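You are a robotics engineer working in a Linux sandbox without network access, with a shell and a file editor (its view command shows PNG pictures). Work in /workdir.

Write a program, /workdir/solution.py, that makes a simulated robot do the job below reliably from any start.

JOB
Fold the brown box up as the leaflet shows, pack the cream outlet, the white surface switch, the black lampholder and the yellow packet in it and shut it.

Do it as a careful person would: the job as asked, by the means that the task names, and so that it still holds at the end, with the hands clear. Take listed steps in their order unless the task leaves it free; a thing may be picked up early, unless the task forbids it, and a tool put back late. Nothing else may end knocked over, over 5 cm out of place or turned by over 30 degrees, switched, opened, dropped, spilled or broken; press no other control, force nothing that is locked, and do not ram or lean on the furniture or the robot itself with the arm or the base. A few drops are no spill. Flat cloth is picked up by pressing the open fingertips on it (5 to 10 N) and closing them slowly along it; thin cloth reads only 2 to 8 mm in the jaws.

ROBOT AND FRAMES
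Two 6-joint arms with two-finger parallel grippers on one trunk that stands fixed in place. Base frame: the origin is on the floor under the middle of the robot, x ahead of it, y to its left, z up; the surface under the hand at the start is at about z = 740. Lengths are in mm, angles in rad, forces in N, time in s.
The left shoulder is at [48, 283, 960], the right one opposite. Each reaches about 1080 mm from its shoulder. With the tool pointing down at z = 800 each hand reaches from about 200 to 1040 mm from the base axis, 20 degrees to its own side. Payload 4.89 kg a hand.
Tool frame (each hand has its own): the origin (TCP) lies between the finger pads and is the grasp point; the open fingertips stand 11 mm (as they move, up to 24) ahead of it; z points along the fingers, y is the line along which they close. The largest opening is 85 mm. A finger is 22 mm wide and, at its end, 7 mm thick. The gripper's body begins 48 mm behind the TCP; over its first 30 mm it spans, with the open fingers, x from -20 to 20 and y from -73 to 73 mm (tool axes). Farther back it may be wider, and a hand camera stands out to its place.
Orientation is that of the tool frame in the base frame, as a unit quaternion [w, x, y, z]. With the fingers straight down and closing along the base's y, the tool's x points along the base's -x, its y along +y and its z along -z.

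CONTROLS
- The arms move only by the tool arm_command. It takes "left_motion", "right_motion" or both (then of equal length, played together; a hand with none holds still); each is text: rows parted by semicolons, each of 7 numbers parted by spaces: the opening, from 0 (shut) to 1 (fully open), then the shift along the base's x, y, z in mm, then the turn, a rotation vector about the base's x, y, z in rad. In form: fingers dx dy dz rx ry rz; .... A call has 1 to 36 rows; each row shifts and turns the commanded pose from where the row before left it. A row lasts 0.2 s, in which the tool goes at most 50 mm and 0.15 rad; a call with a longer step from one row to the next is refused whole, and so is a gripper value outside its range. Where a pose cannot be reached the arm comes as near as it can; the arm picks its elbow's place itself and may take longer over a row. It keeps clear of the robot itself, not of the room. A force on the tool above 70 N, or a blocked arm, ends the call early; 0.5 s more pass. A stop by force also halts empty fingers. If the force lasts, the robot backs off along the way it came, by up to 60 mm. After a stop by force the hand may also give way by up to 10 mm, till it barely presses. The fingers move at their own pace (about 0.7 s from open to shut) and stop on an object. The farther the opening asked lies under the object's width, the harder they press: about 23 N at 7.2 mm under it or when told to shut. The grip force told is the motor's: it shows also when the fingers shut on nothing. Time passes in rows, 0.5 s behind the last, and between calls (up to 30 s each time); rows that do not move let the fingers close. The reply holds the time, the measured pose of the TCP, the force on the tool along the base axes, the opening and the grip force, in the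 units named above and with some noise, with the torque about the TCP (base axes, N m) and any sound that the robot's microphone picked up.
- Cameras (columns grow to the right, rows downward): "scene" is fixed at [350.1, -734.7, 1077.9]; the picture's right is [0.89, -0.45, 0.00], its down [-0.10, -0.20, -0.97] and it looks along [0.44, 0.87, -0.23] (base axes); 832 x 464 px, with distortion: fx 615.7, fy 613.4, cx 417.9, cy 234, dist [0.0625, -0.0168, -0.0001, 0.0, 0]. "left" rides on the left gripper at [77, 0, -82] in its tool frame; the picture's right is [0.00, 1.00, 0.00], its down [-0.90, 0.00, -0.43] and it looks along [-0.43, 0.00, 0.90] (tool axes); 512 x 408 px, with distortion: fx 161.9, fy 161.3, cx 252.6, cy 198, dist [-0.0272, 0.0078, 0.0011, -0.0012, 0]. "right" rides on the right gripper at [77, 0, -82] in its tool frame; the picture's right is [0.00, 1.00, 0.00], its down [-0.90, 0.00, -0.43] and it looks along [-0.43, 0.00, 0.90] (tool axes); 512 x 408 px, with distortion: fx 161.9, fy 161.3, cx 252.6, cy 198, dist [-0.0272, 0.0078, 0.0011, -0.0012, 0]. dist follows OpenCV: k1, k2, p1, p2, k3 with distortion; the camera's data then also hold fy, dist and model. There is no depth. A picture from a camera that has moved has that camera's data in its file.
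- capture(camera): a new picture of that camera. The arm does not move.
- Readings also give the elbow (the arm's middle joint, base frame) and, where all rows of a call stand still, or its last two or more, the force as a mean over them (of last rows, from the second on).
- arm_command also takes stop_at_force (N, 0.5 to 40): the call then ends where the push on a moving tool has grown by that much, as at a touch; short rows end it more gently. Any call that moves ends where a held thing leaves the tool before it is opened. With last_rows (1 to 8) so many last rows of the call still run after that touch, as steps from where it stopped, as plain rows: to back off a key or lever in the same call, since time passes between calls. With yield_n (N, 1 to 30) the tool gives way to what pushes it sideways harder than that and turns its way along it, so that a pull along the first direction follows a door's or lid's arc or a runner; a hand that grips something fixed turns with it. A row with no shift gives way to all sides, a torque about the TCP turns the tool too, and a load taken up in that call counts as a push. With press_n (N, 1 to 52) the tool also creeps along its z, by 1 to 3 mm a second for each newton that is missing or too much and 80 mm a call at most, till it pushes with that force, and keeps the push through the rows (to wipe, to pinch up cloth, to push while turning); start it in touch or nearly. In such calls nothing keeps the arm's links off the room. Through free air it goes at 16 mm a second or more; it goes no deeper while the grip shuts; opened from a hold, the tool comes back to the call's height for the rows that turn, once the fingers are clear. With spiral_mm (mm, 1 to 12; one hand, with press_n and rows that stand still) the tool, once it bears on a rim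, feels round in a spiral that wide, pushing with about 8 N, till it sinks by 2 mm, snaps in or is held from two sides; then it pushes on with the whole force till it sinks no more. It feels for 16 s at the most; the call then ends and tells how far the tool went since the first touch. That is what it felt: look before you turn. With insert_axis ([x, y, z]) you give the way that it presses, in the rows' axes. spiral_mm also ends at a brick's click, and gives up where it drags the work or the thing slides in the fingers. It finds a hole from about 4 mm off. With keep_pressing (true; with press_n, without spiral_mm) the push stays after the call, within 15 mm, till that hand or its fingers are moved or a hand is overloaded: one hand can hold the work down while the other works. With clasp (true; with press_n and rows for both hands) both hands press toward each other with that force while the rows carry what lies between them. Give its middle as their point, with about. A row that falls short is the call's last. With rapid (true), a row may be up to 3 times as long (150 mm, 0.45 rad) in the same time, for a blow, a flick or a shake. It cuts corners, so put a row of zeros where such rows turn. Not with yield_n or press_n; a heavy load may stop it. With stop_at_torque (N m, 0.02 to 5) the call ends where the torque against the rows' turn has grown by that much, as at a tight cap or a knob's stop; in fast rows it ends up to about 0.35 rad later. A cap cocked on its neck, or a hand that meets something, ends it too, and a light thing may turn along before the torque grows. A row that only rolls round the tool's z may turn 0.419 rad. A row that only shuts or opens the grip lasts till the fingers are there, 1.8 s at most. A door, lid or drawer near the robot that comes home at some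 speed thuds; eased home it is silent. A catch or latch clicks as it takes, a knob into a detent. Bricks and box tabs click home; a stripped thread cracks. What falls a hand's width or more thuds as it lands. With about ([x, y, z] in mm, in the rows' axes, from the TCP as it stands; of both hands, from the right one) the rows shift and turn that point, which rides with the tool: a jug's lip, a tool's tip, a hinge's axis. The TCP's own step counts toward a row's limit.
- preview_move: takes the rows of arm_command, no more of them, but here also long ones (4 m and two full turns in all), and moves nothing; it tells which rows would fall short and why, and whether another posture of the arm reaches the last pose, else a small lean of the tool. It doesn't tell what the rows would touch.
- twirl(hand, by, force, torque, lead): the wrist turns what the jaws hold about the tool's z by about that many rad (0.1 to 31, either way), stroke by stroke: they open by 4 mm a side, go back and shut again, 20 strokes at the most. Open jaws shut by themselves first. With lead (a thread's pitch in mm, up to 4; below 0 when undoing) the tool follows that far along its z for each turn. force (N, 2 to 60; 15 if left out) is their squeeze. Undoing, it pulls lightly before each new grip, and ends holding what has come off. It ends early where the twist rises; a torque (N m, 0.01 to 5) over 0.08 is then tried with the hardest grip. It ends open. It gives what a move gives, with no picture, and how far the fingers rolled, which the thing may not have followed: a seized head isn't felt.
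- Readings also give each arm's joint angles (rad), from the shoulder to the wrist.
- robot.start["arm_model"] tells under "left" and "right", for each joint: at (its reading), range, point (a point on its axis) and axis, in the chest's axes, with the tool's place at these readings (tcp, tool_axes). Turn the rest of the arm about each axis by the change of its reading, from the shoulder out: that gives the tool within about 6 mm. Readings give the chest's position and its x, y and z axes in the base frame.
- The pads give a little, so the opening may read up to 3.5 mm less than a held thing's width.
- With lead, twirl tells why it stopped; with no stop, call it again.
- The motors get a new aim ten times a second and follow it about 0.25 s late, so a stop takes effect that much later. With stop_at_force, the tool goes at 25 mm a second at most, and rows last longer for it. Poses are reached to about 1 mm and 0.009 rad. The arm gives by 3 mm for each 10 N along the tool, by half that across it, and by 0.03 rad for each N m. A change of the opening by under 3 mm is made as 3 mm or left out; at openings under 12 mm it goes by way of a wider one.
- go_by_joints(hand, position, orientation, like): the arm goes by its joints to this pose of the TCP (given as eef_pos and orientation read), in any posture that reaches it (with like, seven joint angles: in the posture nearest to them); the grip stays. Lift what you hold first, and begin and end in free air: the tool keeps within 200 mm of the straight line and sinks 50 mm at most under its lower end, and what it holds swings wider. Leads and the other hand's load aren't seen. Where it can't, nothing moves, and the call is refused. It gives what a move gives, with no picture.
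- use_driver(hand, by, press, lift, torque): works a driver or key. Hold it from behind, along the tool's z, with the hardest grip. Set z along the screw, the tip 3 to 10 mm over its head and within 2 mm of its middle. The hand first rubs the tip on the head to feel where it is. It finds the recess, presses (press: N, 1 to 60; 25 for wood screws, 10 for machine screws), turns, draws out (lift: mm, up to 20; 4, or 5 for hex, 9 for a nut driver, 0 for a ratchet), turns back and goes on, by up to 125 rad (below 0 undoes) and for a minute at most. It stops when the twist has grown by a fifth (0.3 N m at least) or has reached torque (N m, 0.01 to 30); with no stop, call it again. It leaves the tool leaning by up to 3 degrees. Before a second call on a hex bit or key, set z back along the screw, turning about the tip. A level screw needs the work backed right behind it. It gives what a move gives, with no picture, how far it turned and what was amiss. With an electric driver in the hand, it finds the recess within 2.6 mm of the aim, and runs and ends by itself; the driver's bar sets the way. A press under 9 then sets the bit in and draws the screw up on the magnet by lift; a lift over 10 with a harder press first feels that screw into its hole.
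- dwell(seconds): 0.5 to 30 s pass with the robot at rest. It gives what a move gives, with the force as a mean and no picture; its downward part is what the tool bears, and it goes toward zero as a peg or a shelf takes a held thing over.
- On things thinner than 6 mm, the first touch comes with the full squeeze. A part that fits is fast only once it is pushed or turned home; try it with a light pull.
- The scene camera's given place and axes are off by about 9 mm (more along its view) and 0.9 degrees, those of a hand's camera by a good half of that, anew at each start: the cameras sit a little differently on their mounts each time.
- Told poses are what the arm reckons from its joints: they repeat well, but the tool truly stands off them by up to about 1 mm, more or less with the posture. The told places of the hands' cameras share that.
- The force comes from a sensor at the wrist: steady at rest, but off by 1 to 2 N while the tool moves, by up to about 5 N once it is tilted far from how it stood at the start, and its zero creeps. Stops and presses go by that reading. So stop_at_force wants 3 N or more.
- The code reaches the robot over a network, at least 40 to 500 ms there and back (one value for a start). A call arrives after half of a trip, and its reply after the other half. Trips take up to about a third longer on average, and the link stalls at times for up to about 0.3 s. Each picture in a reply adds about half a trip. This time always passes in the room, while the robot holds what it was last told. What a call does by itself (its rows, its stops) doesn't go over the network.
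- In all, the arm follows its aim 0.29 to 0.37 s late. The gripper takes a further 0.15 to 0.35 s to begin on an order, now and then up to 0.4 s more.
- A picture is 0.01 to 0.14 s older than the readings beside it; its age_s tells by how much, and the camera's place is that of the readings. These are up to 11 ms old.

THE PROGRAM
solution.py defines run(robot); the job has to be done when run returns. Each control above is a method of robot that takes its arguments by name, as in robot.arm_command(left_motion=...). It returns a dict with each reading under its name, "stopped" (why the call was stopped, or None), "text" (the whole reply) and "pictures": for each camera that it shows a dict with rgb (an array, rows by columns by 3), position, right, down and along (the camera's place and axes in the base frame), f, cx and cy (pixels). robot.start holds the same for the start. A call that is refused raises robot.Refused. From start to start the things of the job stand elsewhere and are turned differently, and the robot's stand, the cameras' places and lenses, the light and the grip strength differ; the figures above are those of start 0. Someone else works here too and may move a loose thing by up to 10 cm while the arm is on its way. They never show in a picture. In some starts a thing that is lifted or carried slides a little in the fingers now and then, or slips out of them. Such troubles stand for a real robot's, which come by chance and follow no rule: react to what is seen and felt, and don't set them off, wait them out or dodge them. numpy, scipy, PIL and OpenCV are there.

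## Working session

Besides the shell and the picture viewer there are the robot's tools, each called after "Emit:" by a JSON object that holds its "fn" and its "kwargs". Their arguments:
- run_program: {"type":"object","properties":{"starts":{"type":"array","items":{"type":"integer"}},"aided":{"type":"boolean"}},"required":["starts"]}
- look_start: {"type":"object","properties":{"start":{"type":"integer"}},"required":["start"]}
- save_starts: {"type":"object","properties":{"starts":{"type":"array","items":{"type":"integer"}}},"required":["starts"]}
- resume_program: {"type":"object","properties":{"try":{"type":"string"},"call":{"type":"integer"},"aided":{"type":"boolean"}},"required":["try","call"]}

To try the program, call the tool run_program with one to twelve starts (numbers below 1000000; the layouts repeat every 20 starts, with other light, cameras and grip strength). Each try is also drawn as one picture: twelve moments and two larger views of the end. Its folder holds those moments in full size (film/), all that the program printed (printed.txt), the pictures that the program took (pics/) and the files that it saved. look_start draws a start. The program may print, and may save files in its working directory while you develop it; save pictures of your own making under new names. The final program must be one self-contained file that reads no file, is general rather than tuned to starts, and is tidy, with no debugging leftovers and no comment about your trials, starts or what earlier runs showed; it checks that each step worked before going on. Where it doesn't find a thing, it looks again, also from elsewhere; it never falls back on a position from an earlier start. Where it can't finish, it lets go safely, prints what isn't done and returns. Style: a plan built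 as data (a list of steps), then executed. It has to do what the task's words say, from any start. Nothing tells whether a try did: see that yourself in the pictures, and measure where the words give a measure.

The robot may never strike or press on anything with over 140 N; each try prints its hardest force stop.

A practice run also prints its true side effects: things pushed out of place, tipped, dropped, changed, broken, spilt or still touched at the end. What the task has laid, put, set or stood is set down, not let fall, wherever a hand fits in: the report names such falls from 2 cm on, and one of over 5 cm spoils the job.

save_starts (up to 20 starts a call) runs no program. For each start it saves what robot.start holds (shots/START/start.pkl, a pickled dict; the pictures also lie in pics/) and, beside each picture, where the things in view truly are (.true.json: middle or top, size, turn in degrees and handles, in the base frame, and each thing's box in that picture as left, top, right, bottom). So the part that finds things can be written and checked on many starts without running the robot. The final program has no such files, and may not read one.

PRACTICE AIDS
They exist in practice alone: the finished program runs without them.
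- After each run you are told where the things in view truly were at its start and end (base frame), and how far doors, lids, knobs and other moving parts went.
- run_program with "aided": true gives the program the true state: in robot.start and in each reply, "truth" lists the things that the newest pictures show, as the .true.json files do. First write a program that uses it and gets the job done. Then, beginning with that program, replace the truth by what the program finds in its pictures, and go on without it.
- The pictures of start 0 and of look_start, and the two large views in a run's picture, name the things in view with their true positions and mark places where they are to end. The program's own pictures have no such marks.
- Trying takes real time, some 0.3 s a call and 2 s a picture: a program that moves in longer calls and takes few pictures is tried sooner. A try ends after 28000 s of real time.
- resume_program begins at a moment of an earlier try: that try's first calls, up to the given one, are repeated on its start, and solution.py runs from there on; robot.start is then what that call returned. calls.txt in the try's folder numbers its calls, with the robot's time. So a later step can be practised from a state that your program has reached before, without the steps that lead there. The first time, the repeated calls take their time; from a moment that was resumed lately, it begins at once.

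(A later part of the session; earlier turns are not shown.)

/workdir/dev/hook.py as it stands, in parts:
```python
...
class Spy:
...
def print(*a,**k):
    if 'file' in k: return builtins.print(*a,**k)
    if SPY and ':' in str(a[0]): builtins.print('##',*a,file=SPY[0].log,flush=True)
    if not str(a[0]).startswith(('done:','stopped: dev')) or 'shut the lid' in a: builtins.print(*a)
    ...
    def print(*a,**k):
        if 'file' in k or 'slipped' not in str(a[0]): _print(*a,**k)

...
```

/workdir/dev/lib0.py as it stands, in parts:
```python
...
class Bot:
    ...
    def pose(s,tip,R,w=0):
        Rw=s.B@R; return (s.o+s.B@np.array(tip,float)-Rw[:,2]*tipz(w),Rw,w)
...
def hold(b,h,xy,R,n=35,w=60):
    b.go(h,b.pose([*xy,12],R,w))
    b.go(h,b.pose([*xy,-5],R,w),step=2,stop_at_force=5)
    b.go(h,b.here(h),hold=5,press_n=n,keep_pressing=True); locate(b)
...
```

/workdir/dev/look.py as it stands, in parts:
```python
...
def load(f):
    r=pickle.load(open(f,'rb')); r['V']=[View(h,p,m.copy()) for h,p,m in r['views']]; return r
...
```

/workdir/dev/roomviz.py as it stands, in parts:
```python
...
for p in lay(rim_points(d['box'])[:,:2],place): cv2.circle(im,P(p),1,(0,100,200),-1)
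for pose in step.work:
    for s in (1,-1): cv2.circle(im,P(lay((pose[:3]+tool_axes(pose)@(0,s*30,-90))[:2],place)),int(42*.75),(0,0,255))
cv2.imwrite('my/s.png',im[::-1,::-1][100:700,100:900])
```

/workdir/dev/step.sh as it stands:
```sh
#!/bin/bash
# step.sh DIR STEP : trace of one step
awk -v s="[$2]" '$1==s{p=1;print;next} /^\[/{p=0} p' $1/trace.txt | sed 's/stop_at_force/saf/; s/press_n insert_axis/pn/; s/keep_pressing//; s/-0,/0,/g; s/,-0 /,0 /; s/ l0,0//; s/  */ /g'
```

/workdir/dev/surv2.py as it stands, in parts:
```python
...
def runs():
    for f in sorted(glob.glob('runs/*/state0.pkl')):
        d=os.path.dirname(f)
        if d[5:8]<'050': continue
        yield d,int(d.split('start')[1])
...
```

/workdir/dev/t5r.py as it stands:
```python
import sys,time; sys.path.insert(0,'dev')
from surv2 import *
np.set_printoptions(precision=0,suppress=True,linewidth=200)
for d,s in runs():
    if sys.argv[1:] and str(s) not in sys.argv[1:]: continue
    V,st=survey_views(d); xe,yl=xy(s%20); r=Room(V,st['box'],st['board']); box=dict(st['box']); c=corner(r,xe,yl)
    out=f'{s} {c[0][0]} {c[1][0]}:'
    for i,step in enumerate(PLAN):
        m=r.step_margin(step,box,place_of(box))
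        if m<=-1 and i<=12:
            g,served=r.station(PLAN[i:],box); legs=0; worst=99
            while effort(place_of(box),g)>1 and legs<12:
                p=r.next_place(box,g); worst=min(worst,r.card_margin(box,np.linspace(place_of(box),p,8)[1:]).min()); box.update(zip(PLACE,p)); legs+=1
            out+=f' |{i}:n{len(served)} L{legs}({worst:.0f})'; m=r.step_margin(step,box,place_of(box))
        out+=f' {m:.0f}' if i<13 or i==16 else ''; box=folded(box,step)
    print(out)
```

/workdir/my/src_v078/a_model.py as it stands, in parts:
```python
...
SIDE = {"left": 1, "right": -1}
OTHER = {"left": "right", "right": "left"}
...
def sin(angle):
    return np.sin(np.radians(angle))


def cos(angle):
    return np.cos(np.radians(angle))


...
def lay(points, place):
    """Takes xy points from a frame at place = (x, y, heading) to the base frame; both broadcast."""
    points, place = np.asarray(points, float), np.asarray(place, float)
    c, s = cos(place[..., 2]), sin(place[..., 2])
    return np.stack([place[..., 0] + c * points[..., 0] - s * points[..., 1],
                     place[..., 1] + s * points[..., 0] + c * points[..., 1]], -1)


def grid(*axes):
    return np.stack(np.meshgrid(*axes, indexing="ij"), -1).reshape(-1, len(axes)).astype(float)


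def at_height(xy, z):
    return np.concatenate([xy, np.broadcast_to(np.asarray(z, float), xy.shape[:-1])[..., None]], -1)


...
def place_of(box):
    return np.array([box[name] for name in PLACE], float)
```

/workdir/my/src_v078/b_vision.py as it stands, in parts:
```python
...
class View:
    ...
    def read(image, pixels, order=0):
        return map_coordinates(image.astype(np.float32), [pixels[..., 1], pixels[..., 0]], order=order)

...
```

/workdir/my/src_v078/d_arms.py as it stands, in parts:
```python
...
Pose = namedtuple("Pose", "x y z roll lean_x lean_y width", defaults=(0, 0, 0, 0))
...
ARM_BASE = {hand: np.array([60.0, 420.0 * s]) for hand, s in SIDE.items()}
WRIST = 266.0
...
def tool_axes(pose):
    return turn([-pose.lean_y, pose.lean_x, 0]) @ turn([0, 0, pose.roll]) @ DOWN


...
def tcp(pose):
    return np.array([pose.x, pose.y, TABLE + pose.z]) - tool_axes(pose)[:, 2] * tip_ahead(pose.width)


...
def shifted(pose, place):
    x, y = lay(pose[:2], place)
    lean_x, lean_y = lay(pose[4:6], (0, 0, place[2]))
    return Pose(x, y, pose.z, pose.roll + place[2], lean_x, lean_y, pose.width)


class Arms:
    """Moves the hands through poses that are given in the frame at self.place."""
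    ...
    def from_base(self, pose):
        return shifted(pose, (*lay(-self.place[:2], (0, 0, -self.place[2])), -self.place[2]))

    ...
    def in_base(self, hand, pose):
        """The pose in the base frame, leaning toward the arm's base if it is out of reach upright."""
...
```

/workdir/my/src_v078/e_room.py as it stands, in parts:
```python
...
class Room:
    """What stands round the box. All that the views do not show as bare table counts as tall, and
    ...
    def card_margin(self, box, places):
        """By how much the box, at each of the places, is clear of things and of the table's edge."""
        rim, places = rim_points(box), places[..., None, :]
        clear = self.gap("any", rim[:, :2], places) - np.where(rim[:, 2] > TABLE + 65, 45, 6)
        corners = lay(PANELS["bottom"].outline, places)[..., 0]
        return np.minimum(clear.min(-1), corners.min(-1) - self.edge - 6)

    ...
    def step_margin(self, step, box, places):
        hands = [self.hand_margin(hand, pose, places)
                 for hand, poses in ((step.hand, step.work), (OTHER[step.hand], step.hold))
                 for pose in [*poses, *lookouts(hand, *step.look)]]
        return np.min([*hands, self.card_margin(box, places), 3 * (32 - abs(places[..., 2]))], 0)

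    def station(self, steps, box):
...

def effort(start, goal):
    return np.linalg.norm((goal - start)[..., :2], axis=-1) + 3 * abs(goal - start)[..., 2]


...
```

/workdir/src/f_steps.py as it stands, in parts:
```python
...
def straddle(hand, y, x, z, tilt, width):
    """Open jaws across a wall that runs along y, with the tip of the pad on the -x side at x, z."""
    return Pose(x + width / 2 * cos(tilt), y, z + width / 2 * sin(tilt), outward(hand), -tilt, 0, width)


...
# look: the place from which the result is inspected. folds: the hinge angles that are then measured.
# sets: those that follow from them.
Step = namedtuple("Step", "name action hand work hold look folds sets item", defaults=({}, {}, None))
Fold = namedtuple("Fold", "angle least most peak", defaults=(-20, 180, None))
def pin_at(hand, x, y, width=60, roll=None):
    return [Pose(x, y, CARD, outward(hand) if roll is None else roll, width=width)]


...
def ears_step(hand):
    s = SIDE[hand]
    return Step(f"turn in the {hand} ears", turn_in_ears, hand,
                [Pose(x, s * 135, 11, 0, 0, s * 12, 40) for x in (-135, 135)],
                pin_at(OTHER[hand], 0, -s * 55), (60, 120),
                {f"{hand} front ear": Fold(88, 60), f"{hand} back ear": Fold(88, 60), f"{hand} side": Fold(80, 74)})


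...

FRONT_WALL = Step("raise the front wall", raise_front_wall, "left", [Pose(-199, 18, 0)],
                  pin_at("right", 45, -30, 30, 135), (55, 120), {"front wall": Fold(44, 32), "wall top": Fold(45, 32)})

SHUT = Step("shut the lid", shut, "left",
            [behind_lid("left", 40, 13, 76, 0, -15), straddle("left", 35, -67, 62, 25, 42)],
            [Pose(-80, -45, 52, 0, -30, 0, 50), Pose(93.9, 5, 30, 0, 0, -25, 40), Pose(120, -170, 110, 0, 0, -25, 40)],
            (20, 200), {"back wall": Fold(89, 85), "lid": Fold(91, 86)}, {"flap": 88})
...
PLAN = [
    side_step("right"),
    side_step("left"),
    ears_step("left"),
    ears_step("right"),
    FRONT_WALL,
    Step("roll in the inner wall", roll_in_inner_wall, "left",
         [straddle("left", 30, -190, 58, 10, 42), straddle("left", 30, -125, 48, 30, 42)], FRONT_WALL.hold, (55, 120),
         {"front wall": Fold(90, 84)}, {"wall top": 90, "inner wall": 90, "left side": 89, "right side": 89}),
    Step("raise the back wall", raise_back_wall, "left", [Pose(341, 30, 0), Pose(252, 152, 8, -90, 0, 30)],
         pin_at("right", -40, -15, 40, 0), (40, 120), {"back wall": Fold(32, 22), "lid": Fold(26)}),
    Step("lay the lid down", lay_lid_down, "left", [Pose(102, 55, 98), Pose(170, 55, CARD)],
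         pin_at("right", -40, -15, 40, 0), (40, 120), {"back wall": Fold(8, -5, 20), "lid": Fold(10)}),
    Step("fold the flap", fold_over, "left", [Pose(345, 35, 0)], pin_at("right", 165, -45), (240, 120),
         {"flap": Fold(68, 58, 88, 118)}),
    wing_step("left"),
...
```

View /workdir/runs/078_start328/film.png

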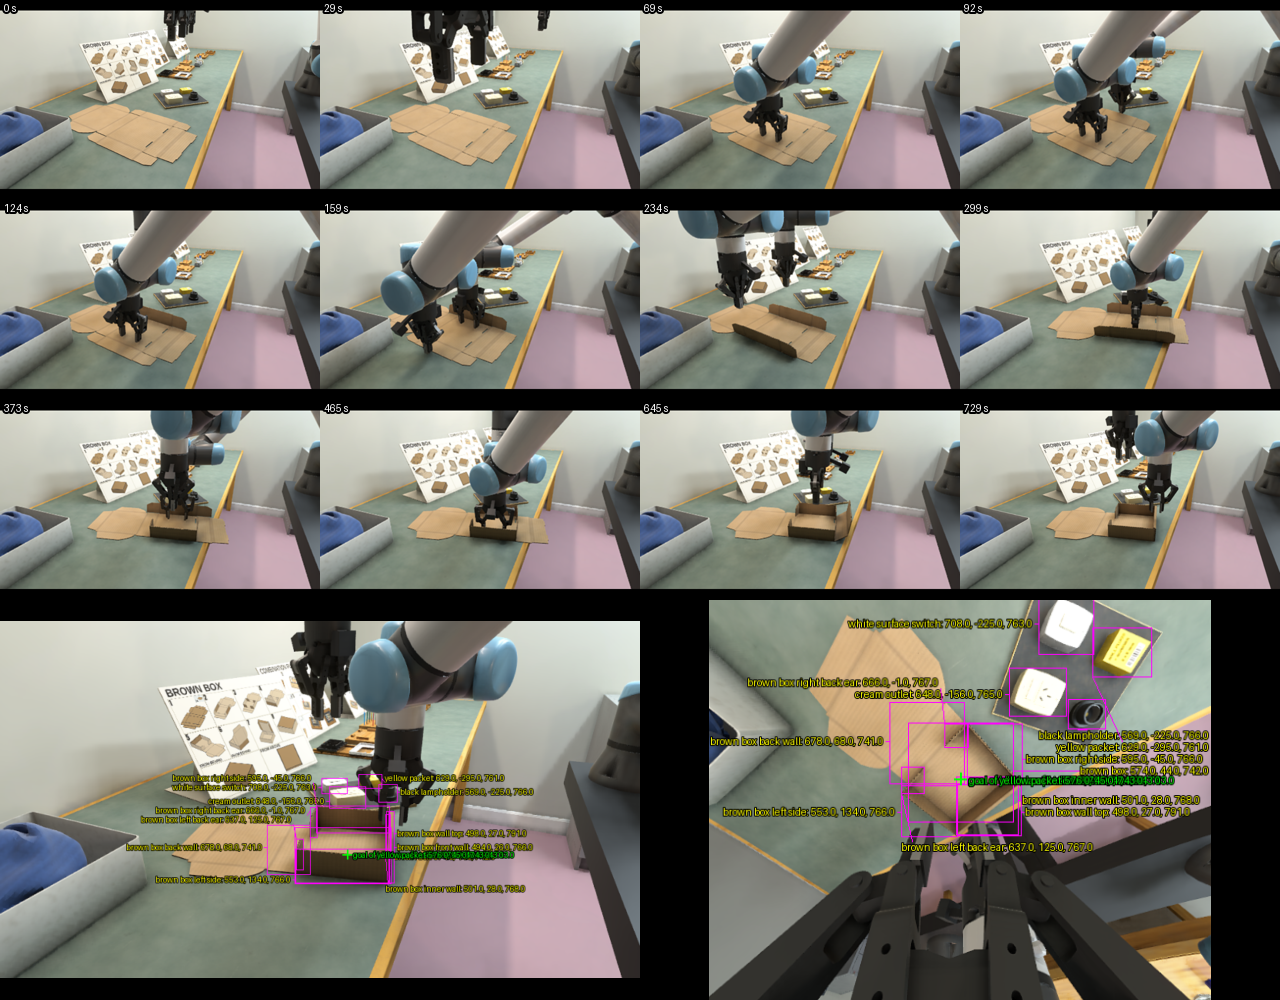

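```bash
cd /workdir && sed -n '318p' runs/078_start328/calls.txt | cut -c1-400; grep -l "meet the other" runs/0[5-7]*/printed.txt; cat > dev/armarm.py <<'EOF'
import sys,pickle,glob,re
exec(''.join(open(f).read() for f in sorted(glob.glob('/workdir/src/*.py'))))
np.set_printoptions(precision=0,suppress=True,linewidth=220)
def caps(hand,pose):
    s=SIDE[hand]; A=tool_axes(pose); T=tcp(pose); W3=T-A[:,2]*242; B=np.array([*ARM_BASE[hand],960.])
    d=W3[:2]-B[:2]; a=np.arctan2(d[1],d[0])+s*np.arcsin(127/np.linalg.norm(d)); u=np.array([np.cos(a),np.sin(a),0]); n=s*np.array([np.sin(a),-np.cos(a),0])
    ax=np.cross(n,A[:,2]); ax/=np.linalg.norm(ax); ax*=np.sign(ax@u+1e-6) if abs(A[2,2])>.2 else np.sign(np.cross(n,[0,0,-1])@u)
    W2=W3-100*ax; W1=W2-127*n; r,h=(W1-B)@u,W1[2]-960; L=min(np.hypot(r,h),816)
    e=np.arctan2(h,r)+np.arccos((425**2+L*L-392**2)/(2*425*L)); E=B+425*(np.cos(e)*u+[0,0,np.sin(e)])
    w=pose.width/2
    return {'upper':(B+138*n,E+138*n,50),'elbow':(E+20*n,E+140*n,55),'fore':(E,W1,38),'w1':(W1-20*n,W1+120*n,40),'w2':(W2-20*ax,W3,40),'w3':(W3-20*A[:,2],W3+100*A[:,2],40),
      'body':(T-A[:,2]*130,T-A[:,2]*95,40),'cam':(T+A@(77,-8,-90),T+A@(77,8,-90),24),'link':(T+A@(0,-30-w*.55,-55),T+A@(0,30+w*.55,-55),19),'f1':(T+A@(0,w+8,-30),T+A@(0,w,12),11),'f2':(T+A@(0,-w-8,-30),T+A@(0,-w,12),11)}
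def segs(P,Q):
    a,b,c,d=P[:,None,0],P[:,None,1],Q[None,:,0],Q[None,:,1]; u=b-a; v=d-c; t=np.full((len(P),len(Q),1),.5)
    for _ in range(12):
        s=np.clip(((c+t*v-a)*u).sum(-1,keepdims=True)/(u*u).sum(-1,keepdims=True),0,1); t=np.clip(((a+s*u-c)*v).sum(-1,keepdims=True)/(v*v).sum(-1,keepdims=True),0,1)
    return np.linalg.norm(a+s*u-c-t*v,axis=-1)
def gap(l,r,place):
    L,R=caps('left',shifted(l,place)),caps('right',shifted(r,place))
    D=segs(*(np.array([c[:2] for c in C.values()]) for C in (L,R)))-np.add.outer(*([c[2] for c in C.values()] for C in (L,R)))
    i,j=np.unravel_index(D.argmin(),D.shape); return D[i,j],list(L)[i],list(R)[j]
def parse(d):
    cur={}; place=np.zeros(3); step=-1
    for line in open(d+'/trace.txt'):
        m=re.match(r'\[(\d+)\]',line)
        new=None
        if m: step=int(m[1]); new=place_of(pickle.load(open(f'{d}/state{step}.pkl','rb'))['box'])
        m=re.match(r' +\d+ at \[(.*?)\]',line)
        if m: new=np.array(m[1].split(),float)
        if new is not None: place=new
        ms=re.findall(r' ([lr])\((\S+),(\S+),(\S+) r(\S+) l(\S+),(\S+) w(\S+)\)',line)
        for h,*v in ms: cur[h]=shifted(Pose(*map(float,v)),place)
        if ms and len(cur)==2:
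            inv=(*lay(-place[:2],(0,0,-place[2])),-place[2])
            yield step,int(line.split()[0]),place,shifted(cur['l'],inv),shifted(cur['r'],inv)
if __name__=='__main__':
    for d in sorted(f for t in sys.argv[1:] for f in glob.glob(f'runs/{t}*')):
        met={int(m) for m in re.findall(r'(\d+)> .*meet the other',open(d+'/trace.txt').read())}; best={}; o=''
        for step,n,place,l,r in parse(d):
            g=gap(l,r,place)
            if n in met: o+=f' MET{n}:{g[0]:.0f}{g[1]}/{g[2]}'
            if g[0]<best.get(step,(999,))[0]: best[step]=(*g,n)
        print(d[5:],' '.join(f'{k}:{g[0]:.0f}{g[1]}/{g[2]}' for k,g in best.items() if g[0]<30),o[:300])
EOF
python dev/armarm.py 058 061 067 069 078
```

```text
318 717.7 s arm_command
runs/058_start16/printed.txt
runs/069_start333/printed.txt
runs/078_start328/printed.txt
058_start16 16:1upper/w3  MET602:12upper/w3 MET611:2upper/w3 MET612:2upper/w3 MET622:1upper/w3 MET623:1upper/w3 MET633:2upper/w3 MET634:2upper/w3 MET644:1upper/w3 MET645:3upper/w3
061_start100 4:10w3/w2 5:26w3/w2 7:24cam/w3 8:0w2/w3 
061_start101 4:18w3/w2 7:21cam/w3 8:17cam/body 
061_start106 4:16w3/w2 7:26cam/w3 8:16cam/body 
061_start111 -1:-52upper/w1 4:8w3/w2 5:26w3/w2 7:25cam/w3 8:23cam/body 
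067_start303 4:4w3/w2 5:21w3/w2 7:26cam/w3 8:15w2/w3 
067_start304 4:23w3/w2 7:24cam/w3 8:19cam/body 
067_start307 4:21w3/w2 7:26cam/w3 8:19cam/body 
067_start309 4:4w3/w2 5:22w3/w2 7:25cam/w3 8:18cam/body 
067_start312 4:14w3/w2 5:28w3/w2 7:25cam/w3 8:17cam/body 
067_start314 4:26w3/w2 7:24cam/w3 8:16cam/body 
067_start315 4:2w3/w2 5:18w3/w2 7:26cam/w3 8:17cam/body 
067_start319 4:6w3/w2 5:22w3/w2 7:26cam/w3 8:16cam/body 
069_start322 4:15w3/w2 7:25cam/w3 8:17cam/body 
069_start325 4:25w3/w2 7:25cam/w3 8:11w2/w3 
069_start328  
069_start330 4:10w3/w2 5:27w3/w2 7:24cam/w3 8:29w2/w3 
069_start333 4:19w3/w2 7:25cam/w3 8:18w2/w3 14:3w2/w3  MET650:35upper/cam MET651:35upper/cam MET652:35upper/cam MET679:3w2/w3 MET680:3w2/w3 MET681:3w2/w3 MET709:40upper/cam MET710:41upper/cam MET711:41upper/cam
069_start336 2:29w2/w3 3:23w2/w3 4:29w3/w2 7:24cam/w3 8:11w2/w3 
069_start337 4:3w3/w2 5:19w3/w2 7:24cam/w3 8:16cam/body 
069_start338 4:10w3/w2 5:29w3/w2 7:25cam/w3 8:15cam/body 
078_start328 4:-3w3/w2 5:7w3/w2  MET233:-3w3/w2 MET234:-3w3/w2 MET265:-0w3/w2 MET318:11w3/w2 MET319:11w3/w2 MET320:11w3/w2 MET321:11w3/w2 MET322:11w3/w2 MET323:11w3/w2 MET324:11w3/w2 MET325:11w3/w2 MET326:11w3/w2
078_start402 4:16w3/w2 7:24cam/w3 8:17cam/body 
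078_start405 4:26w3/w2 7:24cam/w3 8:15cam/body 
078_start410 4:15w3/w2 7:25cam/w3 
078_start413 4:6w3/w2 5:24w3/w2 7:24cam/w3 
078_start416 2:20w2/w3 3:11w2/w3 7:24cam/w3 8:13w2/w3 
078_start417 4:12w3/w2 5:29w3/w2 7:25cam/w3 8:17cam/body 
078_start418 4:7w3/w2 5:25w3/w2 7:25cam/w3 8:18cam/body /workdir/dev/armarm.py:6: RuntimeWarning: invalid value encountered in arcsin
  d=W3[:2]-B[:2]; a=np.arctan2(d[1],d[0])+s*np.arcsin(127/np.linalg.norm(d)); u=np.array([np.cos(a),np.sin(a),0]); n=s*np.array([np.sin(a),-np.cos(a),0])
```

```bash
cd /workdir && cat > dev/aa2.py <<'EOF'
import sys; sys.path.insert(0,'dev')
from armarm import *
def top(l,r,place,k=4):
    L,R=caps('left',shifted(l,place)),caps('right',shifted(r,place))
    D=segs(*(np.array([c[:2] for c in C.values()]) for C in (L,R)))-np.add.outer(*([c[2] for c in C.values()] for C in (L,R)))
    return ' '.join(f'{list(L)[i]}/{list(R)[j]}:{D[i,j]:.0f}' for i,j in zip(*np.unravel_index(np.argsort(D.ravel())[:k],D.shape)))
if __name__=='__main__':
  for d,ns in (('runs/078_start328',(233,265,317,318)),('runs/058_start16',(602,611)),('runs/069_start333',(650,679,709))):
    for step,n,place,l,r in parse(d):
        if n in ns: print(n,place,np.array(l),np.array(r),top(l,r,place))
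  for d,st in (('061_start100',8),('067_start315',4),('078_start416',3),('067_start315',5)):
    g,n,place,l,r=min((gap(l,r,place)[0],n,place,l,r) for step,n,place,l,r in parse('runs/'+d) if step==st); print(d,n,place,np.array(l),np.array(r),top(l,r,place))
EOF
python dev/aa2.py 2>/dev/null
```

```text
233 [568.  43.  13.] [-91.  17.  69.   0.   0.   0.   0.] [ 45. -30.   2. 135.   0.   1.  32.] w3/w2:-3 w3/w1:6 body/w2:9 body/w1:17
265 [571.  43.  13.] [-84.  18.  69.   0.   0.   0.   0.] [ 45. -30.   2. 135.   0.   0.  32.] w3/w2:-0 w3/w1:8 body/w2:11 body/w1:18
317 [573.  44.  13.] [-79.  30.   7. -90.   0.   0.  22.] [ 46. -29.   2. 135.   0.   0.  32.] w3/w2:10 w2/w2:10 w3/w1:17 w2/w1:17
318 [573.  44.  13.] [-79.  31.  84. -90.   0.   0.  22.] [ 46. -29.   2. 135.   0.   0.  32.] w3/w2:11 body/w2:15 w3/w1:18 body/w1:22
602 [538. 282. -10.] [286. 120. 280. -90.   7.   0.  76.] [ -80. -120.  131.    0.  -30.    0.   50.] upper/w3:12 upper/w2:22 elbow/w3:88 upper/w1:94
611 [538. 282. -10.] [285. 121. 280. -90.   7.   0.  76.] [ -80. -108.  130.    0.  -30.    0.   50.] upper/w3:2 upper/w2:14 elbow/w3:83 upper/w1:84
650 [546. 222.   6.] [ -1. 230. 131.  -0.   0.   0.   0.] [-272.   34.   80.   -6.    0.    0.   85.] upper/cam:35 upper/w3:76 upper/w2:76 upper/body:85
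679 [546. 222.   6.] [ -1. 230. 131.  -0.   0.   0.   0.] [-109.  118.  150.   -5.    0.    0.   85.] w2/w3:3 w2/w2:3 w1/w3:15 w1/w2:15
709 [545. 222.   6.] [ -1. 230. 131.  -0.   0.   0.   0.] [-246.  119.   80.   -5.    0.    0.   85.] upper/cam:40 upper/w2:53 upper/w1:60 w2/w3:78
061_start100 424 [591. 227. -10.] [282.  35.  30.   0.  -1.   0.   0.] [163. -44.   2.  91.  -1.  -2.  64.] w2/w3:0 w2/w2:5 w1/w3:11 w1/w2:15
067_start315 228 [600.  99.   8.] [-58.  17.  65.   0.   0.   0.   0.] [ 45. -29.   2. 135.   0.   0.  32.] w3/w2:2 w3/w1:11 body/w2:14 body/w1:23
078_start416 161 [454. 314. -16.] [  1.  55.   2. -90.   0.   0.  62.] [-76. -84.  90.   0.   0.   0.  50.] w2/w3:11 w2/body:14 w1/w3:22 w1/body:24
067_start315 268 [603. 100.   8.] [-70.  30.   6. -90.   0.   0.  30.] [ 46. -29.   2. 135.   0.   0.  32.] w3/w2:18 w2/w2:19 w3/w1:26 w2/w1:26
```

```bash
cd /workdir && python - <<'EOF'
s=open('src/e_room.py').read()
s=s.replace("""        return np.min([*hands, self.card_margin(box, places), 3 * (32 - abs(places[..., 2]))], 0)
""","""        for pose in step.work:
            hands += [wrist_margin(step.hand, pose, step.hold[0], places),
                      wrist_margin(OTHER[step.hand], step.hold[0], pose, places)]
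        return np.min([*hands, self.card_margin(box, places), 3 * (32 - abs(places[..., 2]))], 0)
""")
s=s.replace('''def effort(start, goal):''','''def wrist_margin(hand, pose, other_pose, places):
    """By how much the other hand is clear of this one's wrist link, which points back along its arm."""
    own, other = (p[:3] - tool_axes(p)[:, 2] * WRIST for p in (pose, other_pose))
    wrist = lay(own[:2], places)
    x, y = np.moveaxis(ARM_BASE[hand] - wrist, -1, 0)
    back = np.degrees(np.arctan2(y, x) + SIDE[hand] * np.arctan2(130, np.hypot(x, y)))
    apart = np.linalg.norm(lay((100, 0), at_height(wrist, back)) - lay(other[:2], places), axis=-1)
    return np.hypot(apart, max(own[2] - other[2] - 20, 0)) - 86


def effort(start, goal):''')
open('src/e_room.py','w').write(s)
s=open('src/f_steps.py').read()
s=s.replace("""[Pose(x, s * 135, 11, 0, 0, s * 12, 40) for x in (-135, 135)],""","""[Pose(x, s * 135, 11, 0, 0, s * 12, 40) for x in (-135, 135)] + [Pose(-90, s * 80, 9)],""")
s=s.replace("""raise_front_wall, "left", [Pose(-199, 18, 0)],""","""raise_front_wall, "left", [Pose(-199, 18, 0), Pose(-70, 18, 69)],""")
s=s.replace("""         [straddle("left", 30, -190, 58, 10, 42), straddle("left", 30, -125, 48, 30, 42)], FRONT_WALL.hold, (55, 120),
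         {"front wall": Fold(90, 84)}, {"wall top": 90, "inner wall": 90, "left side": 89, "right side": 89}),""",
"""         [straddle("left", 30, -190, 58, 10, 42), straddle("left", 30, -125, 48, 30, 42), FRONT_WALL.work[1]],
         FRONT_WALL.hold, (55, 120), {"front wall": Fold(90, 84)},
         {"wall top": 90, "inner wall": 90, "left side": 89, "right side": 89}),""")
s=s.replace("""[Pose(345, 35, 0)], pin_at("right", 165, -45), (240, 120),
         {""","""[Pose(345, 35, 0), Pose(275, 35, 28)], pin_at("right", 165, -45),
         (240, 120), {""")
open('src/f_steps.py','w').write(s)
EOF
cat > dev/aa3.py <<'EOF'
import sys; sys.path.insert(0,'dev')
from aa2 import *
rows={}
for step,n,place,l,r in parse('runs/078_start418'):
    if 0<=step<12 or step==16: rows.setdefault(step,[]).append((n,l,r))
places=grid([450,550,650],[30,130,230,330],[-25,-15,-5,5,15,25])
room=Room.__new__(Room); room.gaps={k:np.full(Room.SHAPE,500.) for k in ('tall','any')}; room.edge=0
for i,R in rows.items():
    m=room.step_margin(PLAN[i],dict(x=0,y=0,heading=0),places); ok=places[m>-1]
    near=[(n,l,r) for n,l,r in R if np.hypot(l.x-r.x,l.y-r.y)<450 and abs(r.y)<230]
    G=[min((*gap(l,r,p),n) for n,l,r in near) for p in ok]; o=np.argsort([g[0] for g in G])
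    print(i,len(ok),'of',len(places),' '.join(f'{ok[k]}{G[k][0]:.0f}{G[k][1]}/{G[k][2]}@{G[k][3]}' for k in o[:3]),'n<8:',sum(g[0]<8 for g in G),flush=True)
EOF
time python dev/aa3.py 2>/dev/null
```

```text
0 71 of 72 [450. 330. -25.]26w2/w3@47 [550. 330. -25.]29w2/w3@47 [650. 330. -25.]31w2/w3@47 n<8: 0
1 70 of 72 [450. 330. -25.]23w2/w3@87 [550. 330. -25.]28w2/w3@82 [650. 330. -25.]30w2/w3@82 n<8: 0
2 58 of 72 [450. 330. -25.]-1w2/w3@136 [550. 330. -25.]3w2/w3@136 [650. 330. -25.]6w2/w3@136 n<8: 3
3 63 of 72 [450. 330. -15.]9w2/w3@171 [550. 330. -15.]15w2/w3@171 [650. 230. -25.]18w2/w3@171 n<8: 0
4 40 of 72 [450. 230.  25.]0w3/w2@217 [650. 230.  15.]1w3/w2@217 [550.  30.   5.]2w3/w2@217 n<8: 6
5 29 of 72 [450. 230.  25.]17w3/w2@264 [650. 230.  15.]18w3/w2@264 [550.  30.   5.]20w3/w2@264 n<8: 0
6 51 of 72 [450. 330. -25.]-22w2/w3@324 [550. 330. -25.]-16w2/w3@324 [450. 330. -15.]-6w2/w3@324 n<8: 6
7 68 of 72 [450. 330. -25.]-22w2/w3@352 [550. 330. -25.]-17w2/w3@352 [450. 330. -15.]-7w2/w3@352 n<8: 7
8 20 of 72 [550. 230.   5.]12w2/w3@391 [450. 230.   5.]12w2/w3@391 [550. 130.  -5.]13w2/w3@391 n<8: 0
9 46 of 72 [450. 330. -25.]29w2/w3@427 [550. 330. -25.]29w2/w3@427 [450. 330. -15.]35w2/w3@427 n<8: 0
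10 54 of 72 [450. 330. -25.]39w2/w3@462 [550. 330. -25.]39w2/w3@462 [650. 330. -25.]39w2/w3@462 n<8: 0
11 40 of 72 [550. 330. -25.]27w2/w3@497 [550. 330. -15.]42w2/w3@477 [550. 130.  -5.]43link/body@490 n<8: 0
16 41 of 72 [650. 130. -15.]-32elbow/w3@614 [650. 230.  -5.]-1upper/w3@611 [550.  30. -25.]3upper/w3@611 n<8: 3
real	0m19.482s
user	0m19.042s
sys	0m0.078s
```

```bash
cd /workdir && python - <<'EOF' 2>/dev/null
import sys; sys.path.insert(0,'dev')
from aa2 import *
for step,n,place,l,r in parse('runs/078_start418'):
    if n in (135,136,217,322,323,324,325,351,352,391) or 608<=n<=616: print(step,n,np.array(l),np.array(r))
EOF
```

```text
2 135 [135. 128.  11.   0.  -0.  12.  50.] [  1. -54.   2.  90.   0.   0.  62.]
2 136 [56. 84.  9.  0.  0.  0. 50.] [  1. -54.   2.  90.   0.   0.  62.]
4 217 [-59.  17.  66.   0.   0.   0.   0.] [ 49. -29.   2. 135.  -1.   0.  31.]
6 322 [ 40. 120. 130.   0.  -1.   0.   0.] [-39. -15.   2.  -1.  -1.   0.  42.]
6 323 [ 40. 120. 130.   0.  -1.   0.   0.] [-41. -16.  84.   0.   0.   0.  39.]
6 324 [ 40. 120. 130.   0.  -1.   0.   0.] [-39. -15. 130.   0.   0.   0.  39.]
6 325 [ 40. 120. 130.   0.  -1.   0.   0.] [ -38. -120.  130.    0.    0.    0.   39.]
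7 351 [ 40. 120. 129.   0.   0.   0.   0.] [-40. -16.  95.   0.   0.   0.  39.]
7 352 [ 40. 120. 129.   0.   0.   0.   0.] [-39. -15. 130.   0.   0.   0.  39.]
8 391 [283.  35.  30.   0.   0.   0.   0.] [166. -45.   2.  91.   0.   0.  63.]
16 608 [-80. 131. 215. -90.  15.   0.  76.] [-80. -44.  52.   0. -30.   0.  50.]
16 609 [-80. 131. 215. -90.  15.   0.  76.] [-80. -44.  52.   0. -31.   0.  52.]
16 610 [207. 130. 215. -90.  15.   0.  76.] [-80. -44.  52.   0. -31.   0.  52.]
16 611 [207.  35. 216. -90.  15.   0.  76.] [-80. -44.  52.   0. -31.   0.  52.]
16 614 [206.  36. 130. -90.  15.  -0.  76.] [-79. -46.  52.   0. -31.  -0.  52.]
16 615 [-20.  34. 163. -90.  15.  -0.  76.] [-79. -46.  52.   0. -31.  -0.  52.]
16 616 [-23.  35. 159. -90.  15.  -0.  76.] [-79. -46.  52.   0. -31.  -0.  52.]
```

```bash
cd /workdir && python - <<'EOF'
s=open('src/f_steps.py').read()
s=s.replace("""[Pose(x, s * 135, 11, 0, 0, s * 12, 40) for x in (-135, 135)] + [Pose(-90, s * 80, 9)],""","""[Pose(x, s * 135, 11, 0, 0, s * 12, 40) for x in (-135, 135)] + [Pose(x, s * 80, 9) for x in (-70, 70)],""")
s=s.replace("Pose(-70, 18, 69)","Pose(-59, 18, 65)").replace("Pose(275, 35, 28)","Pose(280, 35, 28)")
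s=s.replace("""pin_at("right", -40, -15, 40, 0), (40, 120)""","""pin_at("right", -40, -15, 40, 0), (40, 150)""")
open('src/f_steps.py','w').write(s)
EOF
python - <<'EOF' 2>/dev/null
import sys; sys.path.insert(0,'dev')
from aa2 import *
room=Room.__new__(Room); room.gaps={k:np.full(Room.SHAPE,500.) for k in ('tall','any')}; room.edge=0
A=Arms.__new__(Arms); r=SHUT.hold[0]
for h in (-20,-10,0,10):
  for y in (40,100,160,220,280,340):
    o=f'{h} {y}:'
    for x in (540,570,600,630,660,690):
        p=np.array([x,y,h],float); A.place=p
        g=min(gap(A.from_base(A.in_base('left',Pose(212,yy,z,-90,15,0,76))),r,p)[0] for yy,z in ((130,215),(35,215),(35,125)))
        o+=f' {g:5.0f}' if room.step_margin(SHUT,dict(x=0,y=0,heading=0),p)>-1 else '     .'
    print(o)
EOF
```

```text
-20 40:    60    67    71    76     .     .
-20 100:    45    37    48     .     .     .
-20 160:     .     .     .     .     .     .
-20 220:     .     .     .     .     .     .
-20 280:     .     .     .     .     .     .
-20 340:     .     .     .     .     .     .
-10 40:   103   103   105   109     .     .
-10 100:    86    71    76    82    87     .
-10 160:    67    58    44    56    64    71
-10 220:     .     .     .     .     .     .
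-10 280:     .     .     .     .     .     .
-10 340:     .     .     .     .     .     .
0 40:   164   147   148   152   157     .
0 100:   137   128   116   120   125   132
0 160:   107   103    92    90    96   103
0 220:    78    78    71    58    71    78
0 280:    54    56    53    41    47     .
0 340:     .     .     .     .     .     .
10 40:   223   214   194   197   203   211
10 100:   191   186   176   164   169   176
10 160:   155   154   149   137   138   144
10 220:   119   121   119   111   109     .
10 280:    85    90    91    85     .     .
10 340:    58    65     .     .     .     .
```

```bash
cd /workdir && cp my/src_v078/f_steps.py src/f_steps.py && python - <<'EOF'
s=open('src/f_steps.py').read()
s=s.replace('''# sets: those that follow from them.
Step = namedtuple("Step", "name action hand work hold look folds sets item", defaults=({}, {}, None))''','''# sets: those that follow from them. near: where the working hand comes nearest to the pinning arm.
Step = namedtuple("Step", "name action hand work hold look folds sets near item", defaults=({}, {}, (), None))''')
s=s.replace('''f"{hand} side": Fold(80, 74)})''','''f"{hand} side": Fold(80, 74)},
                near=[Pose(x, s * 80, 9) for x in (-70, 70)])''')
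s=s.replace('''{"front wall": Fold(44, 32), "wall top": Fold(45, 32)})''','''{"front wall": Fold(44, 32), "wall top": Fold(45, 32)},
                  near=[Pose(-59, 18, 65)])''')
s=s.replace('''"left side": 89, "right side": 89}),''','''"left side": 89, "right side": 89},
         FRONT_WALL.near),''')
s=s.replace('''{"flap": Fold(68, 58, 88, 118)}),''','''{"flap": Fold(68, 58, 88, 118)}, near=[Pose(282, 35, 28)]),''')
s=s.replace("""pin_at("right", -40, -15, 40, 0), (40, 120)""","""pin_at("right", -40, -15, 40, 0), (40, 150)""")
open('src/f_steps.py','w').write(s)
s=open('src/e_room.py').read()
s=s.replace("        for pose in step.work:\n","        for pose in step.near:\n")
open('src/e_room.py','w').write(s)
EOF
cat > dev/aa4.py <<'EOF'
import sys; sys.path.insert(0,'dev')
from aa2 import *
room=Room.__new__(Room); room.gaps={k:np.full(Room.SHAPE,500.) for k in ('tall','any')}; room.edge=0
A=Arms.__new__(Arms); r=SHUT.hold[0]
for h in (-25,-20,-15,-10):
  for y in (160,220,280,340):
    o=f'{h} {y}:'
    for x in (480,510,540,570,600,630,660,690):
        p=np.array([x,y,h],float); A.place=p
        g=min(gap(A.from_base(A.in_base('left',Pose(212,yy,z,-90,15,0,76))),r,p)[0] for yy,z in ((130,215),(35,215),(35,125)))
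        o+=f' {g:5.0f}' if room.step_margin(SHUT,dict(x=0,y=0,heading=0),p)>-1 else '     .'
    print(o)
EOF
python dev/aa4.py 2>/dev/null; python dev/aa3.py 2>/dev/null | cut -c1-100
```

```text
-25 160:    40    42    35    29    30    44    52     .
-25 220:     .     .    38    32    37    44    48    55
-25 280:     .     .     .    31    37    29    43    52
-25 340:     .     .     .    21    26    31    37    51
-20 160:    44    45    42    31    28    41    51     .
-20 220:     .    38    39    31    28    34    47    54
-20 280:     .     .     .    37    42    35    46    51
-20 340:     .     .     .    27    30    29    37     .
-15 160:    53    55    52    42    33    45    55    62
-15 220:     .    41    43    40    28    30    44    53
-15 280:     .     .    38    36    35    28    42    50
-15 340:     .     .     .    36    36    33     .     .
-10 160:    67    69    67    58    44    56    64    71
-10 220:    40    47    49    47    36    33    47    56
-10 280:     .     .    41    42    35    22    36    49
-10 340:     .     .     .    38    29    32     .     .
0 71 of 72 [450. 330. -25.]26w2/w3@47 [550. 330. -25.]29w2/w3@47 [650. 330. -25.]31w2/w3@47 n<8: 0
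1 70 of 72 [450. 330. -25.]23w2/w3@87 [550. 330. -25.]28w2/w3@82 [650. 330. -25.]30w2/w3@82 n<8: 0
2 55 of 72 [450. 330. -15.]16w2/w3@136 [550. 330. -15.]20w2/w3@136 [650. 230. -25.]23w2/w3@136 n<8: 
3 63 of 72 [450. 330. -15.]9w2/w3@171 [550. 330. -15.]15w2/w3@171 [650. 230. -25.]18w2/w3@171 n<8: 0
4 39 of 72 [650. 230.  15.]1w3/w2@217 [550.  30.   5.]2w3/w2@217 [450. 130.  15.]5w3/w2@217 n<8: 5
5 28 of 72 [650. 230.  15.]18w3/w2@264 [550.  30.   5.]20w3/w2@264 [450. 130.  15.]23w3/w2@264 n<8: 
6 51 of 72 [450. 330. -25.]-22w2/w3@324 [550. 330. -25.]-16w2/w3@324 [450. 330. -15.]-6w2/w3@324 n<8
7 68 of 72 [450. 330. -25.]-22w2/w3@352 [550. 330. -25.]-17w2/w3@352 [450. 330. -15.]-7w2/w3@352 n<8
8 21 of 72 [450.  30. -25.]5w2/w3@391 [550. 230.   5.]12w2/w3@391 [450. 230.   5.]12w2/w3@391 n<8: 1
9 46 of 72 [450. 330. -25.]29w2/w3@427 [550. 330. -25.]29w2/w3@427 [450. 330. -15.]35w2/w3@427 n<8: 
10 54 of 72 [450. 330. -25.]39w2/w3@462 [550. 330. -25.]39w2/w3@462 [650. 330. -25.]39w2/w3@462 n<8:
11 40 of 72 [550. 330. -25.]27w2/w3@497 [550. 330. -15.]42w2/w3@477 [550. 130.  -5.]43link/body@490 
16 51 of 72 [650. 130. -25.]-56elbow/w3@614 [650. 130. -15.]-32elbow/w3@614 [650. 330. -15.]-24upper
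```

```bash
cd /workdir && sed -i 's/ - 20, 0)) - 86/ - 20, 0)) - 88/' src/e_room.py && sed -i "s/if d\[5:8\]<'050': continue/if d[5:8]<'050' or d[5:8]=='069': continue/" dev/surv2.py && python dev/t5r.py
```

```text
100 414 -400: 19 19 |2:n4 L2(19) 27 27 25 27 |6:n2 L1(13) 13 13 |8:n1 L1(3) 3 |9:n1 L1(8) 10 -0 12 12 12
101 426 -390: |0:n6 L1(9) 10 21 10 21 13 14 |6:n11 L1(18) 12 27 10 24 14 10 17 17
106 424 -396: 0 9 9 |3:n2 L1(16) 27 22 |5:n1 L1(32) 25 |6:n4 L1(12) 12 12 12 12 |10:n2 L1(10) 10 10 |12:n5 L1(22) 29 29
111 416 -392: |0:n6 L4(-2) 29 29 29 29 25 25 |6:n11 L1(13) 13 13 13 13 13 13 13 13
303 414 -396: 6 6 |2:n4 L2(10) 26 26 26 26 |6:n2 L2(13) 13 13 |8:n9 L1(11) 11 9 11 11 11 11
304 426 -388: 5 5 5 5 |4:n2 L1(8) 19 19 |6:n5 L1(12) 12 12 12 12 12 |11:n6 L1(18) 23 25 25
307 424 -396: 2 2 |2:n2 L1(4) 25 25 0 |5:n1 L1(19) 19 |6:n11 L1(12) 12 12 9 12 12 12 12 12
309 420 -392: |0:n6 L1(18) 29 29 29 29 28 29 |6:n11 L1(12) 9 12 12 12 12 12 12 12
312 430 -394: 3 3 3 3 3 3 |6:n11 L1(12) 12 12 12 12 12 12 12 12
314 426 -392: 7 7 7 7 |4:n1 L1(11) 21 |5:n1 L1(14) 14 |6:n5 L1(18) 13 20 13 20 19 |11:n6 L1(24) 23 34 34
315 414 -388: -0 -0 -0 |3:n3 L1(1) 25 26 26 |6:n11 L2(12) 9 12 12 12 12 12 12 12
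319 420 -390: |0:n6 L3(1) 40 40 40 40 29 29 |6:n11 L1(12) 12 12 10 12 10 12 12 12
328 432 -392: 2 2 |2:n15 L2(11) 11 11 10 10 11 11 11 11 11 11 11 11
402 420 -394: |0:n6 L1(2) 34 39 39 39 29 29 |6:n4 L1(21) 13 21 19 20 |10:n7 L2(24) 24 24 24 24
405 422 -396: 7 7 7 7 4 |5:n5 L1(8) 12 12 12 11 12 -1 -0 12 12
410 414 -400: 7 7 7 7 |4:n2 L1(10) 29 29 |6:n1 L1(13) 13 |7:n1 L1(-3) 29 |8:n2 L1(-13) 10 9 |10:n7 L1(11) 12 12 12 12
413 416 -402: 20 20 |2:n4 L1(22) 30 30 23 23 |6:n2 L1(22) 16 22 |8:n1 L1(12) 9 |9:n8 L1(15) 19 18 19 19 19
416 426 -394: 5 5 |2:n2 L1(9) 20 20 |4:n1 L1(24) 26 |5:n1 L1(23) 14 |6:n2 L2(19) 14 14 1 0 |10:n1 L1(22) 24 |11:n1 L2(21) 21 |12:n5 L2(17) 15 15
417 422 -396: 6 6 6 |3:n14 L1(9) 12 11 11 12 12 12 12 12 12 12 12
418 426 -394: 0 0 0 0 |4:n13 L1(8) 8 8 11 12 12 12 12 12 12 12
```

```bash
cd /workdir && for d in runs/061* runs/067* runs/069* runs/078*; do echo -n "${d:5:3}_${d: -3}: "; grep -i "click" $d/trace.txt | sed 's/heard: //' | tr '\n' ';' | cut -c1-70; echo -n "   "; dev/step.sh $d 5 | grep " pn l" | cut -c1-80| tr '\n' ';'; echo; done | paste - - ; dev/step.sh runs/078_start413 5 | tail -28 | cut -c1-90
```

```text
061_100:   287> click, click;	   288 710s pn l(-76,29,51.3 r-90 w0) f[-3,4,30] F91 T89 I90 ;
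061_101:   251> click, click;	   252 570s pn l(-77,30,51.4 r-90 w0) f[-5,4,29] T89 I90 ;
061_106:   247> click, click;	   248 555s pn l(-76,31,51.4 r-90 w0) f[-4,4,29] T88 I91 ;
061_111:   305> click, click;	   306 744s pn l(-76,30,51.4 r-90 w0) f[-7,5,31] T89 I90 ;
067_303:   266> click, click;	   267 588s pn l(-76,30,51.8 r-90 l-1,0 w0) f[-4,3,30] T87 I92 ;
067_304:   243> click, click;	   244 567s pn l(-77,31,50.9 r-90 w0) f[-3,6,29] T88 I91 ;
067_307:   265> click, click;	   266 601s pn l(-77,30,51.4 r-90 w0) f[-5,2,28] T89 I90 ;
067_309:   285> click, click;	   286 743s pn l(-76,31,51.6 r-90 l-1,0 w0) f[-4,4,29] T87 I92 ;
067_312:   244> click, click;	   245 554s pn l(-76,31,51.3 r-90 w0) f[-4,5,32] T89 I90 ;290 648s pn l(-76,29,51.1 r-90 w0) f[-3,6,31] ;
067_314:   293> click, click;	   294 631s pn l(-77,30,51.5 r-90 w0) f[-7,3,31] T89 I90 ;
067_315:   279> click, click;	   280 714s pn l(-76,30,51.6 r-90 w0) f[-3,4,28] T87 I92 ;
067_319:   297> click, click;	   298 758s pn l(-76,30,51.6 r-90 w0) f[-3,5,30] T89 I90 ;
069_322:   280> click, click;	   281 602s pn l(-77,30,50.8 r-90 w0) f[-5,5,31] [r34] T89 I90 ;
069_325:   251> click, click;	   252 554s pn l(-77,31,51.5 r-90 w0) f[-3,-1,31] [r33] T89 I90 ;
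069_328:    	069_330:   299> click, click;
   300 704s pn l(-76,30,51.4 r-90 w0) f[-4,3,28] [r34] F91 T88 I91 ;	069_333:   272> click, click;
   273 618s pn l(-77,30,51.6 r-90 w0) f[-4,0,30] [r34] T88 I91 ;	069_336:   284> click, click;
   285 627s pn l(-77,30,51.5 r-90 w0) f[-5,1,30] [r34] T89 I90 ;	069_337:   254> click, click;
   255 553s pn l(-76,29,51.5 r-90 w0) f[-3,1,28] [r35] T88 I91 ;	069_338:   274> click, click;
   275 602s pn l(-77,30,51.2 r-90 w0) f[-4,4,29] [r34] T88 I92 ;	078_328:    
078_402:   265> click, click;	   266 698s pn l(-76,30,51.2 r-90 w0) f[-5,2,31] [r33] T89 I90 ;
078_405:   271> click, click;	   272 642s pn l(-77,30,51.3 r-90 w0) f[-4,4,30] [r34] T89 I90 ;
078_410:   263> click, click;	   264 646s pn l(-76,30,51.5 r-90 w0) f[-6,2,29] [r33] T89 I90 ;
078_413:   283> click, click;	   284 655s pn l(-77,30,51.5 r-90 w0) f[-5,4,30] [r34] T85 I94 ;
078_416:   287> click, click;	   288 737s pn l(-76,31,51.4 r-90 w0) f[-1,2,30] [r34] T89 I90 ;
078_417:   265> click, click;	   266 594s pn l(-78,30,51.5 r-90 w0) f[-6,4,28] [r33] T86 I93 ;
078_418:   274> click, click;	   275 630s pn l(-77,30,51.4 r-90 l-1,0 w0) f[-4,5,31] [r34] T88 I91 ;
270 623s l(-66,30,22.2 r-90 l-13,0 w40) f[2,1,3] [r35] F87 T88 Lf89 Rf89 
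271 626s l(-68,30,20.8 r-90 l-7,0 w33) f[3,0,2] [r35] I56 
272 628s l(-70,30,20.1 r-90 w27) f[4,0,1] [r35] I63 
273 630s l(-69,30,8.3 r-90 l-1,0 w30) f[2,0,2] [r35] T91 I65 
274 632s l(-70,30,7.4 r-90 l-1,0 w24) f[5,0,0] [r35] I68 
275 635s l(-72,30,7.7 r-90 l-1,0 w20) f[7,2,0] [r35] T81 I85 
276 638s l(-77,31,8.1 r-90 w14) f[1,1,0] [r34] F90 T73 I106 STOP
277 639s l(-77,29,6.8 r-90 w12) f[2,1,0] [r35] T75 I104 
278 641s l(-77,29,7.0 r-90 l-1,0 w10) f[12,0,0] [r35] T77 
279 644s l(-78,29,6.4 r-90 w22) f[0,1,0] [r35] I102 
280 646s l(-79,31,115.2 r-90 w22) f[0,0,0] [r35] 
281 648s l(-78,30,115.0 r-90 w0) f[0,1,0] [r35] 
282 651s saf l(-78,30,62.9 r-90 w0) f[0,1,1] [r35] 
283 653s saf l(-78,29,52.9 r-90 w0) f[0,1,1] [r35] T81 I98 STOP
 283> heard: click, click
284 655s pn l(-77,30,51.5 r-90 w0) f[-5,4,30] [r34] T85 I94 
285 657s l(-78,29,119.1 r-90 w0) f[1,0,0] [r35] 
286 658s l(-77,30,129.7 r-90 w0) f[0,1,0] [r35] 
287 660s l(-77,120,130.0 r-90 w0) f[0,0,0] [r35] 
288 663s l(56,120,130.4 r-0 w0) f[0,0,0] [r34] 
289 664s r(46,-31,91.1 r136 w30) f[0,0,-1] STOP
290 666s r(47,-30,130.1 r136 l-1,0 w30) f[0,0,0] 
291 667s r(48,-120,130.4 r136 w30) f[-1,1,0] 
292 673s r(55,-120,130.1 r0 w0) f[0,0,0] 
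295 674s l(-11,80,130.2 r-0 w0) f[1,1,0] r(-10,-81,130.4 r-0 l0,-0 w0) f[0,0,0] 
 297 at [556.6 199.4 14. ] moved [ 1.4 -0.5 0.6] err [-0.6 -0.2 0.1] F91/89 c0.000 2s
## done: roll in the inner wall
298 678s seconds l(-11,81,130.1 r-1 w0) f[1,1,0] r(-12,-80,130.3 r-1 l0,-0 w0) f[0,0,0] 
```

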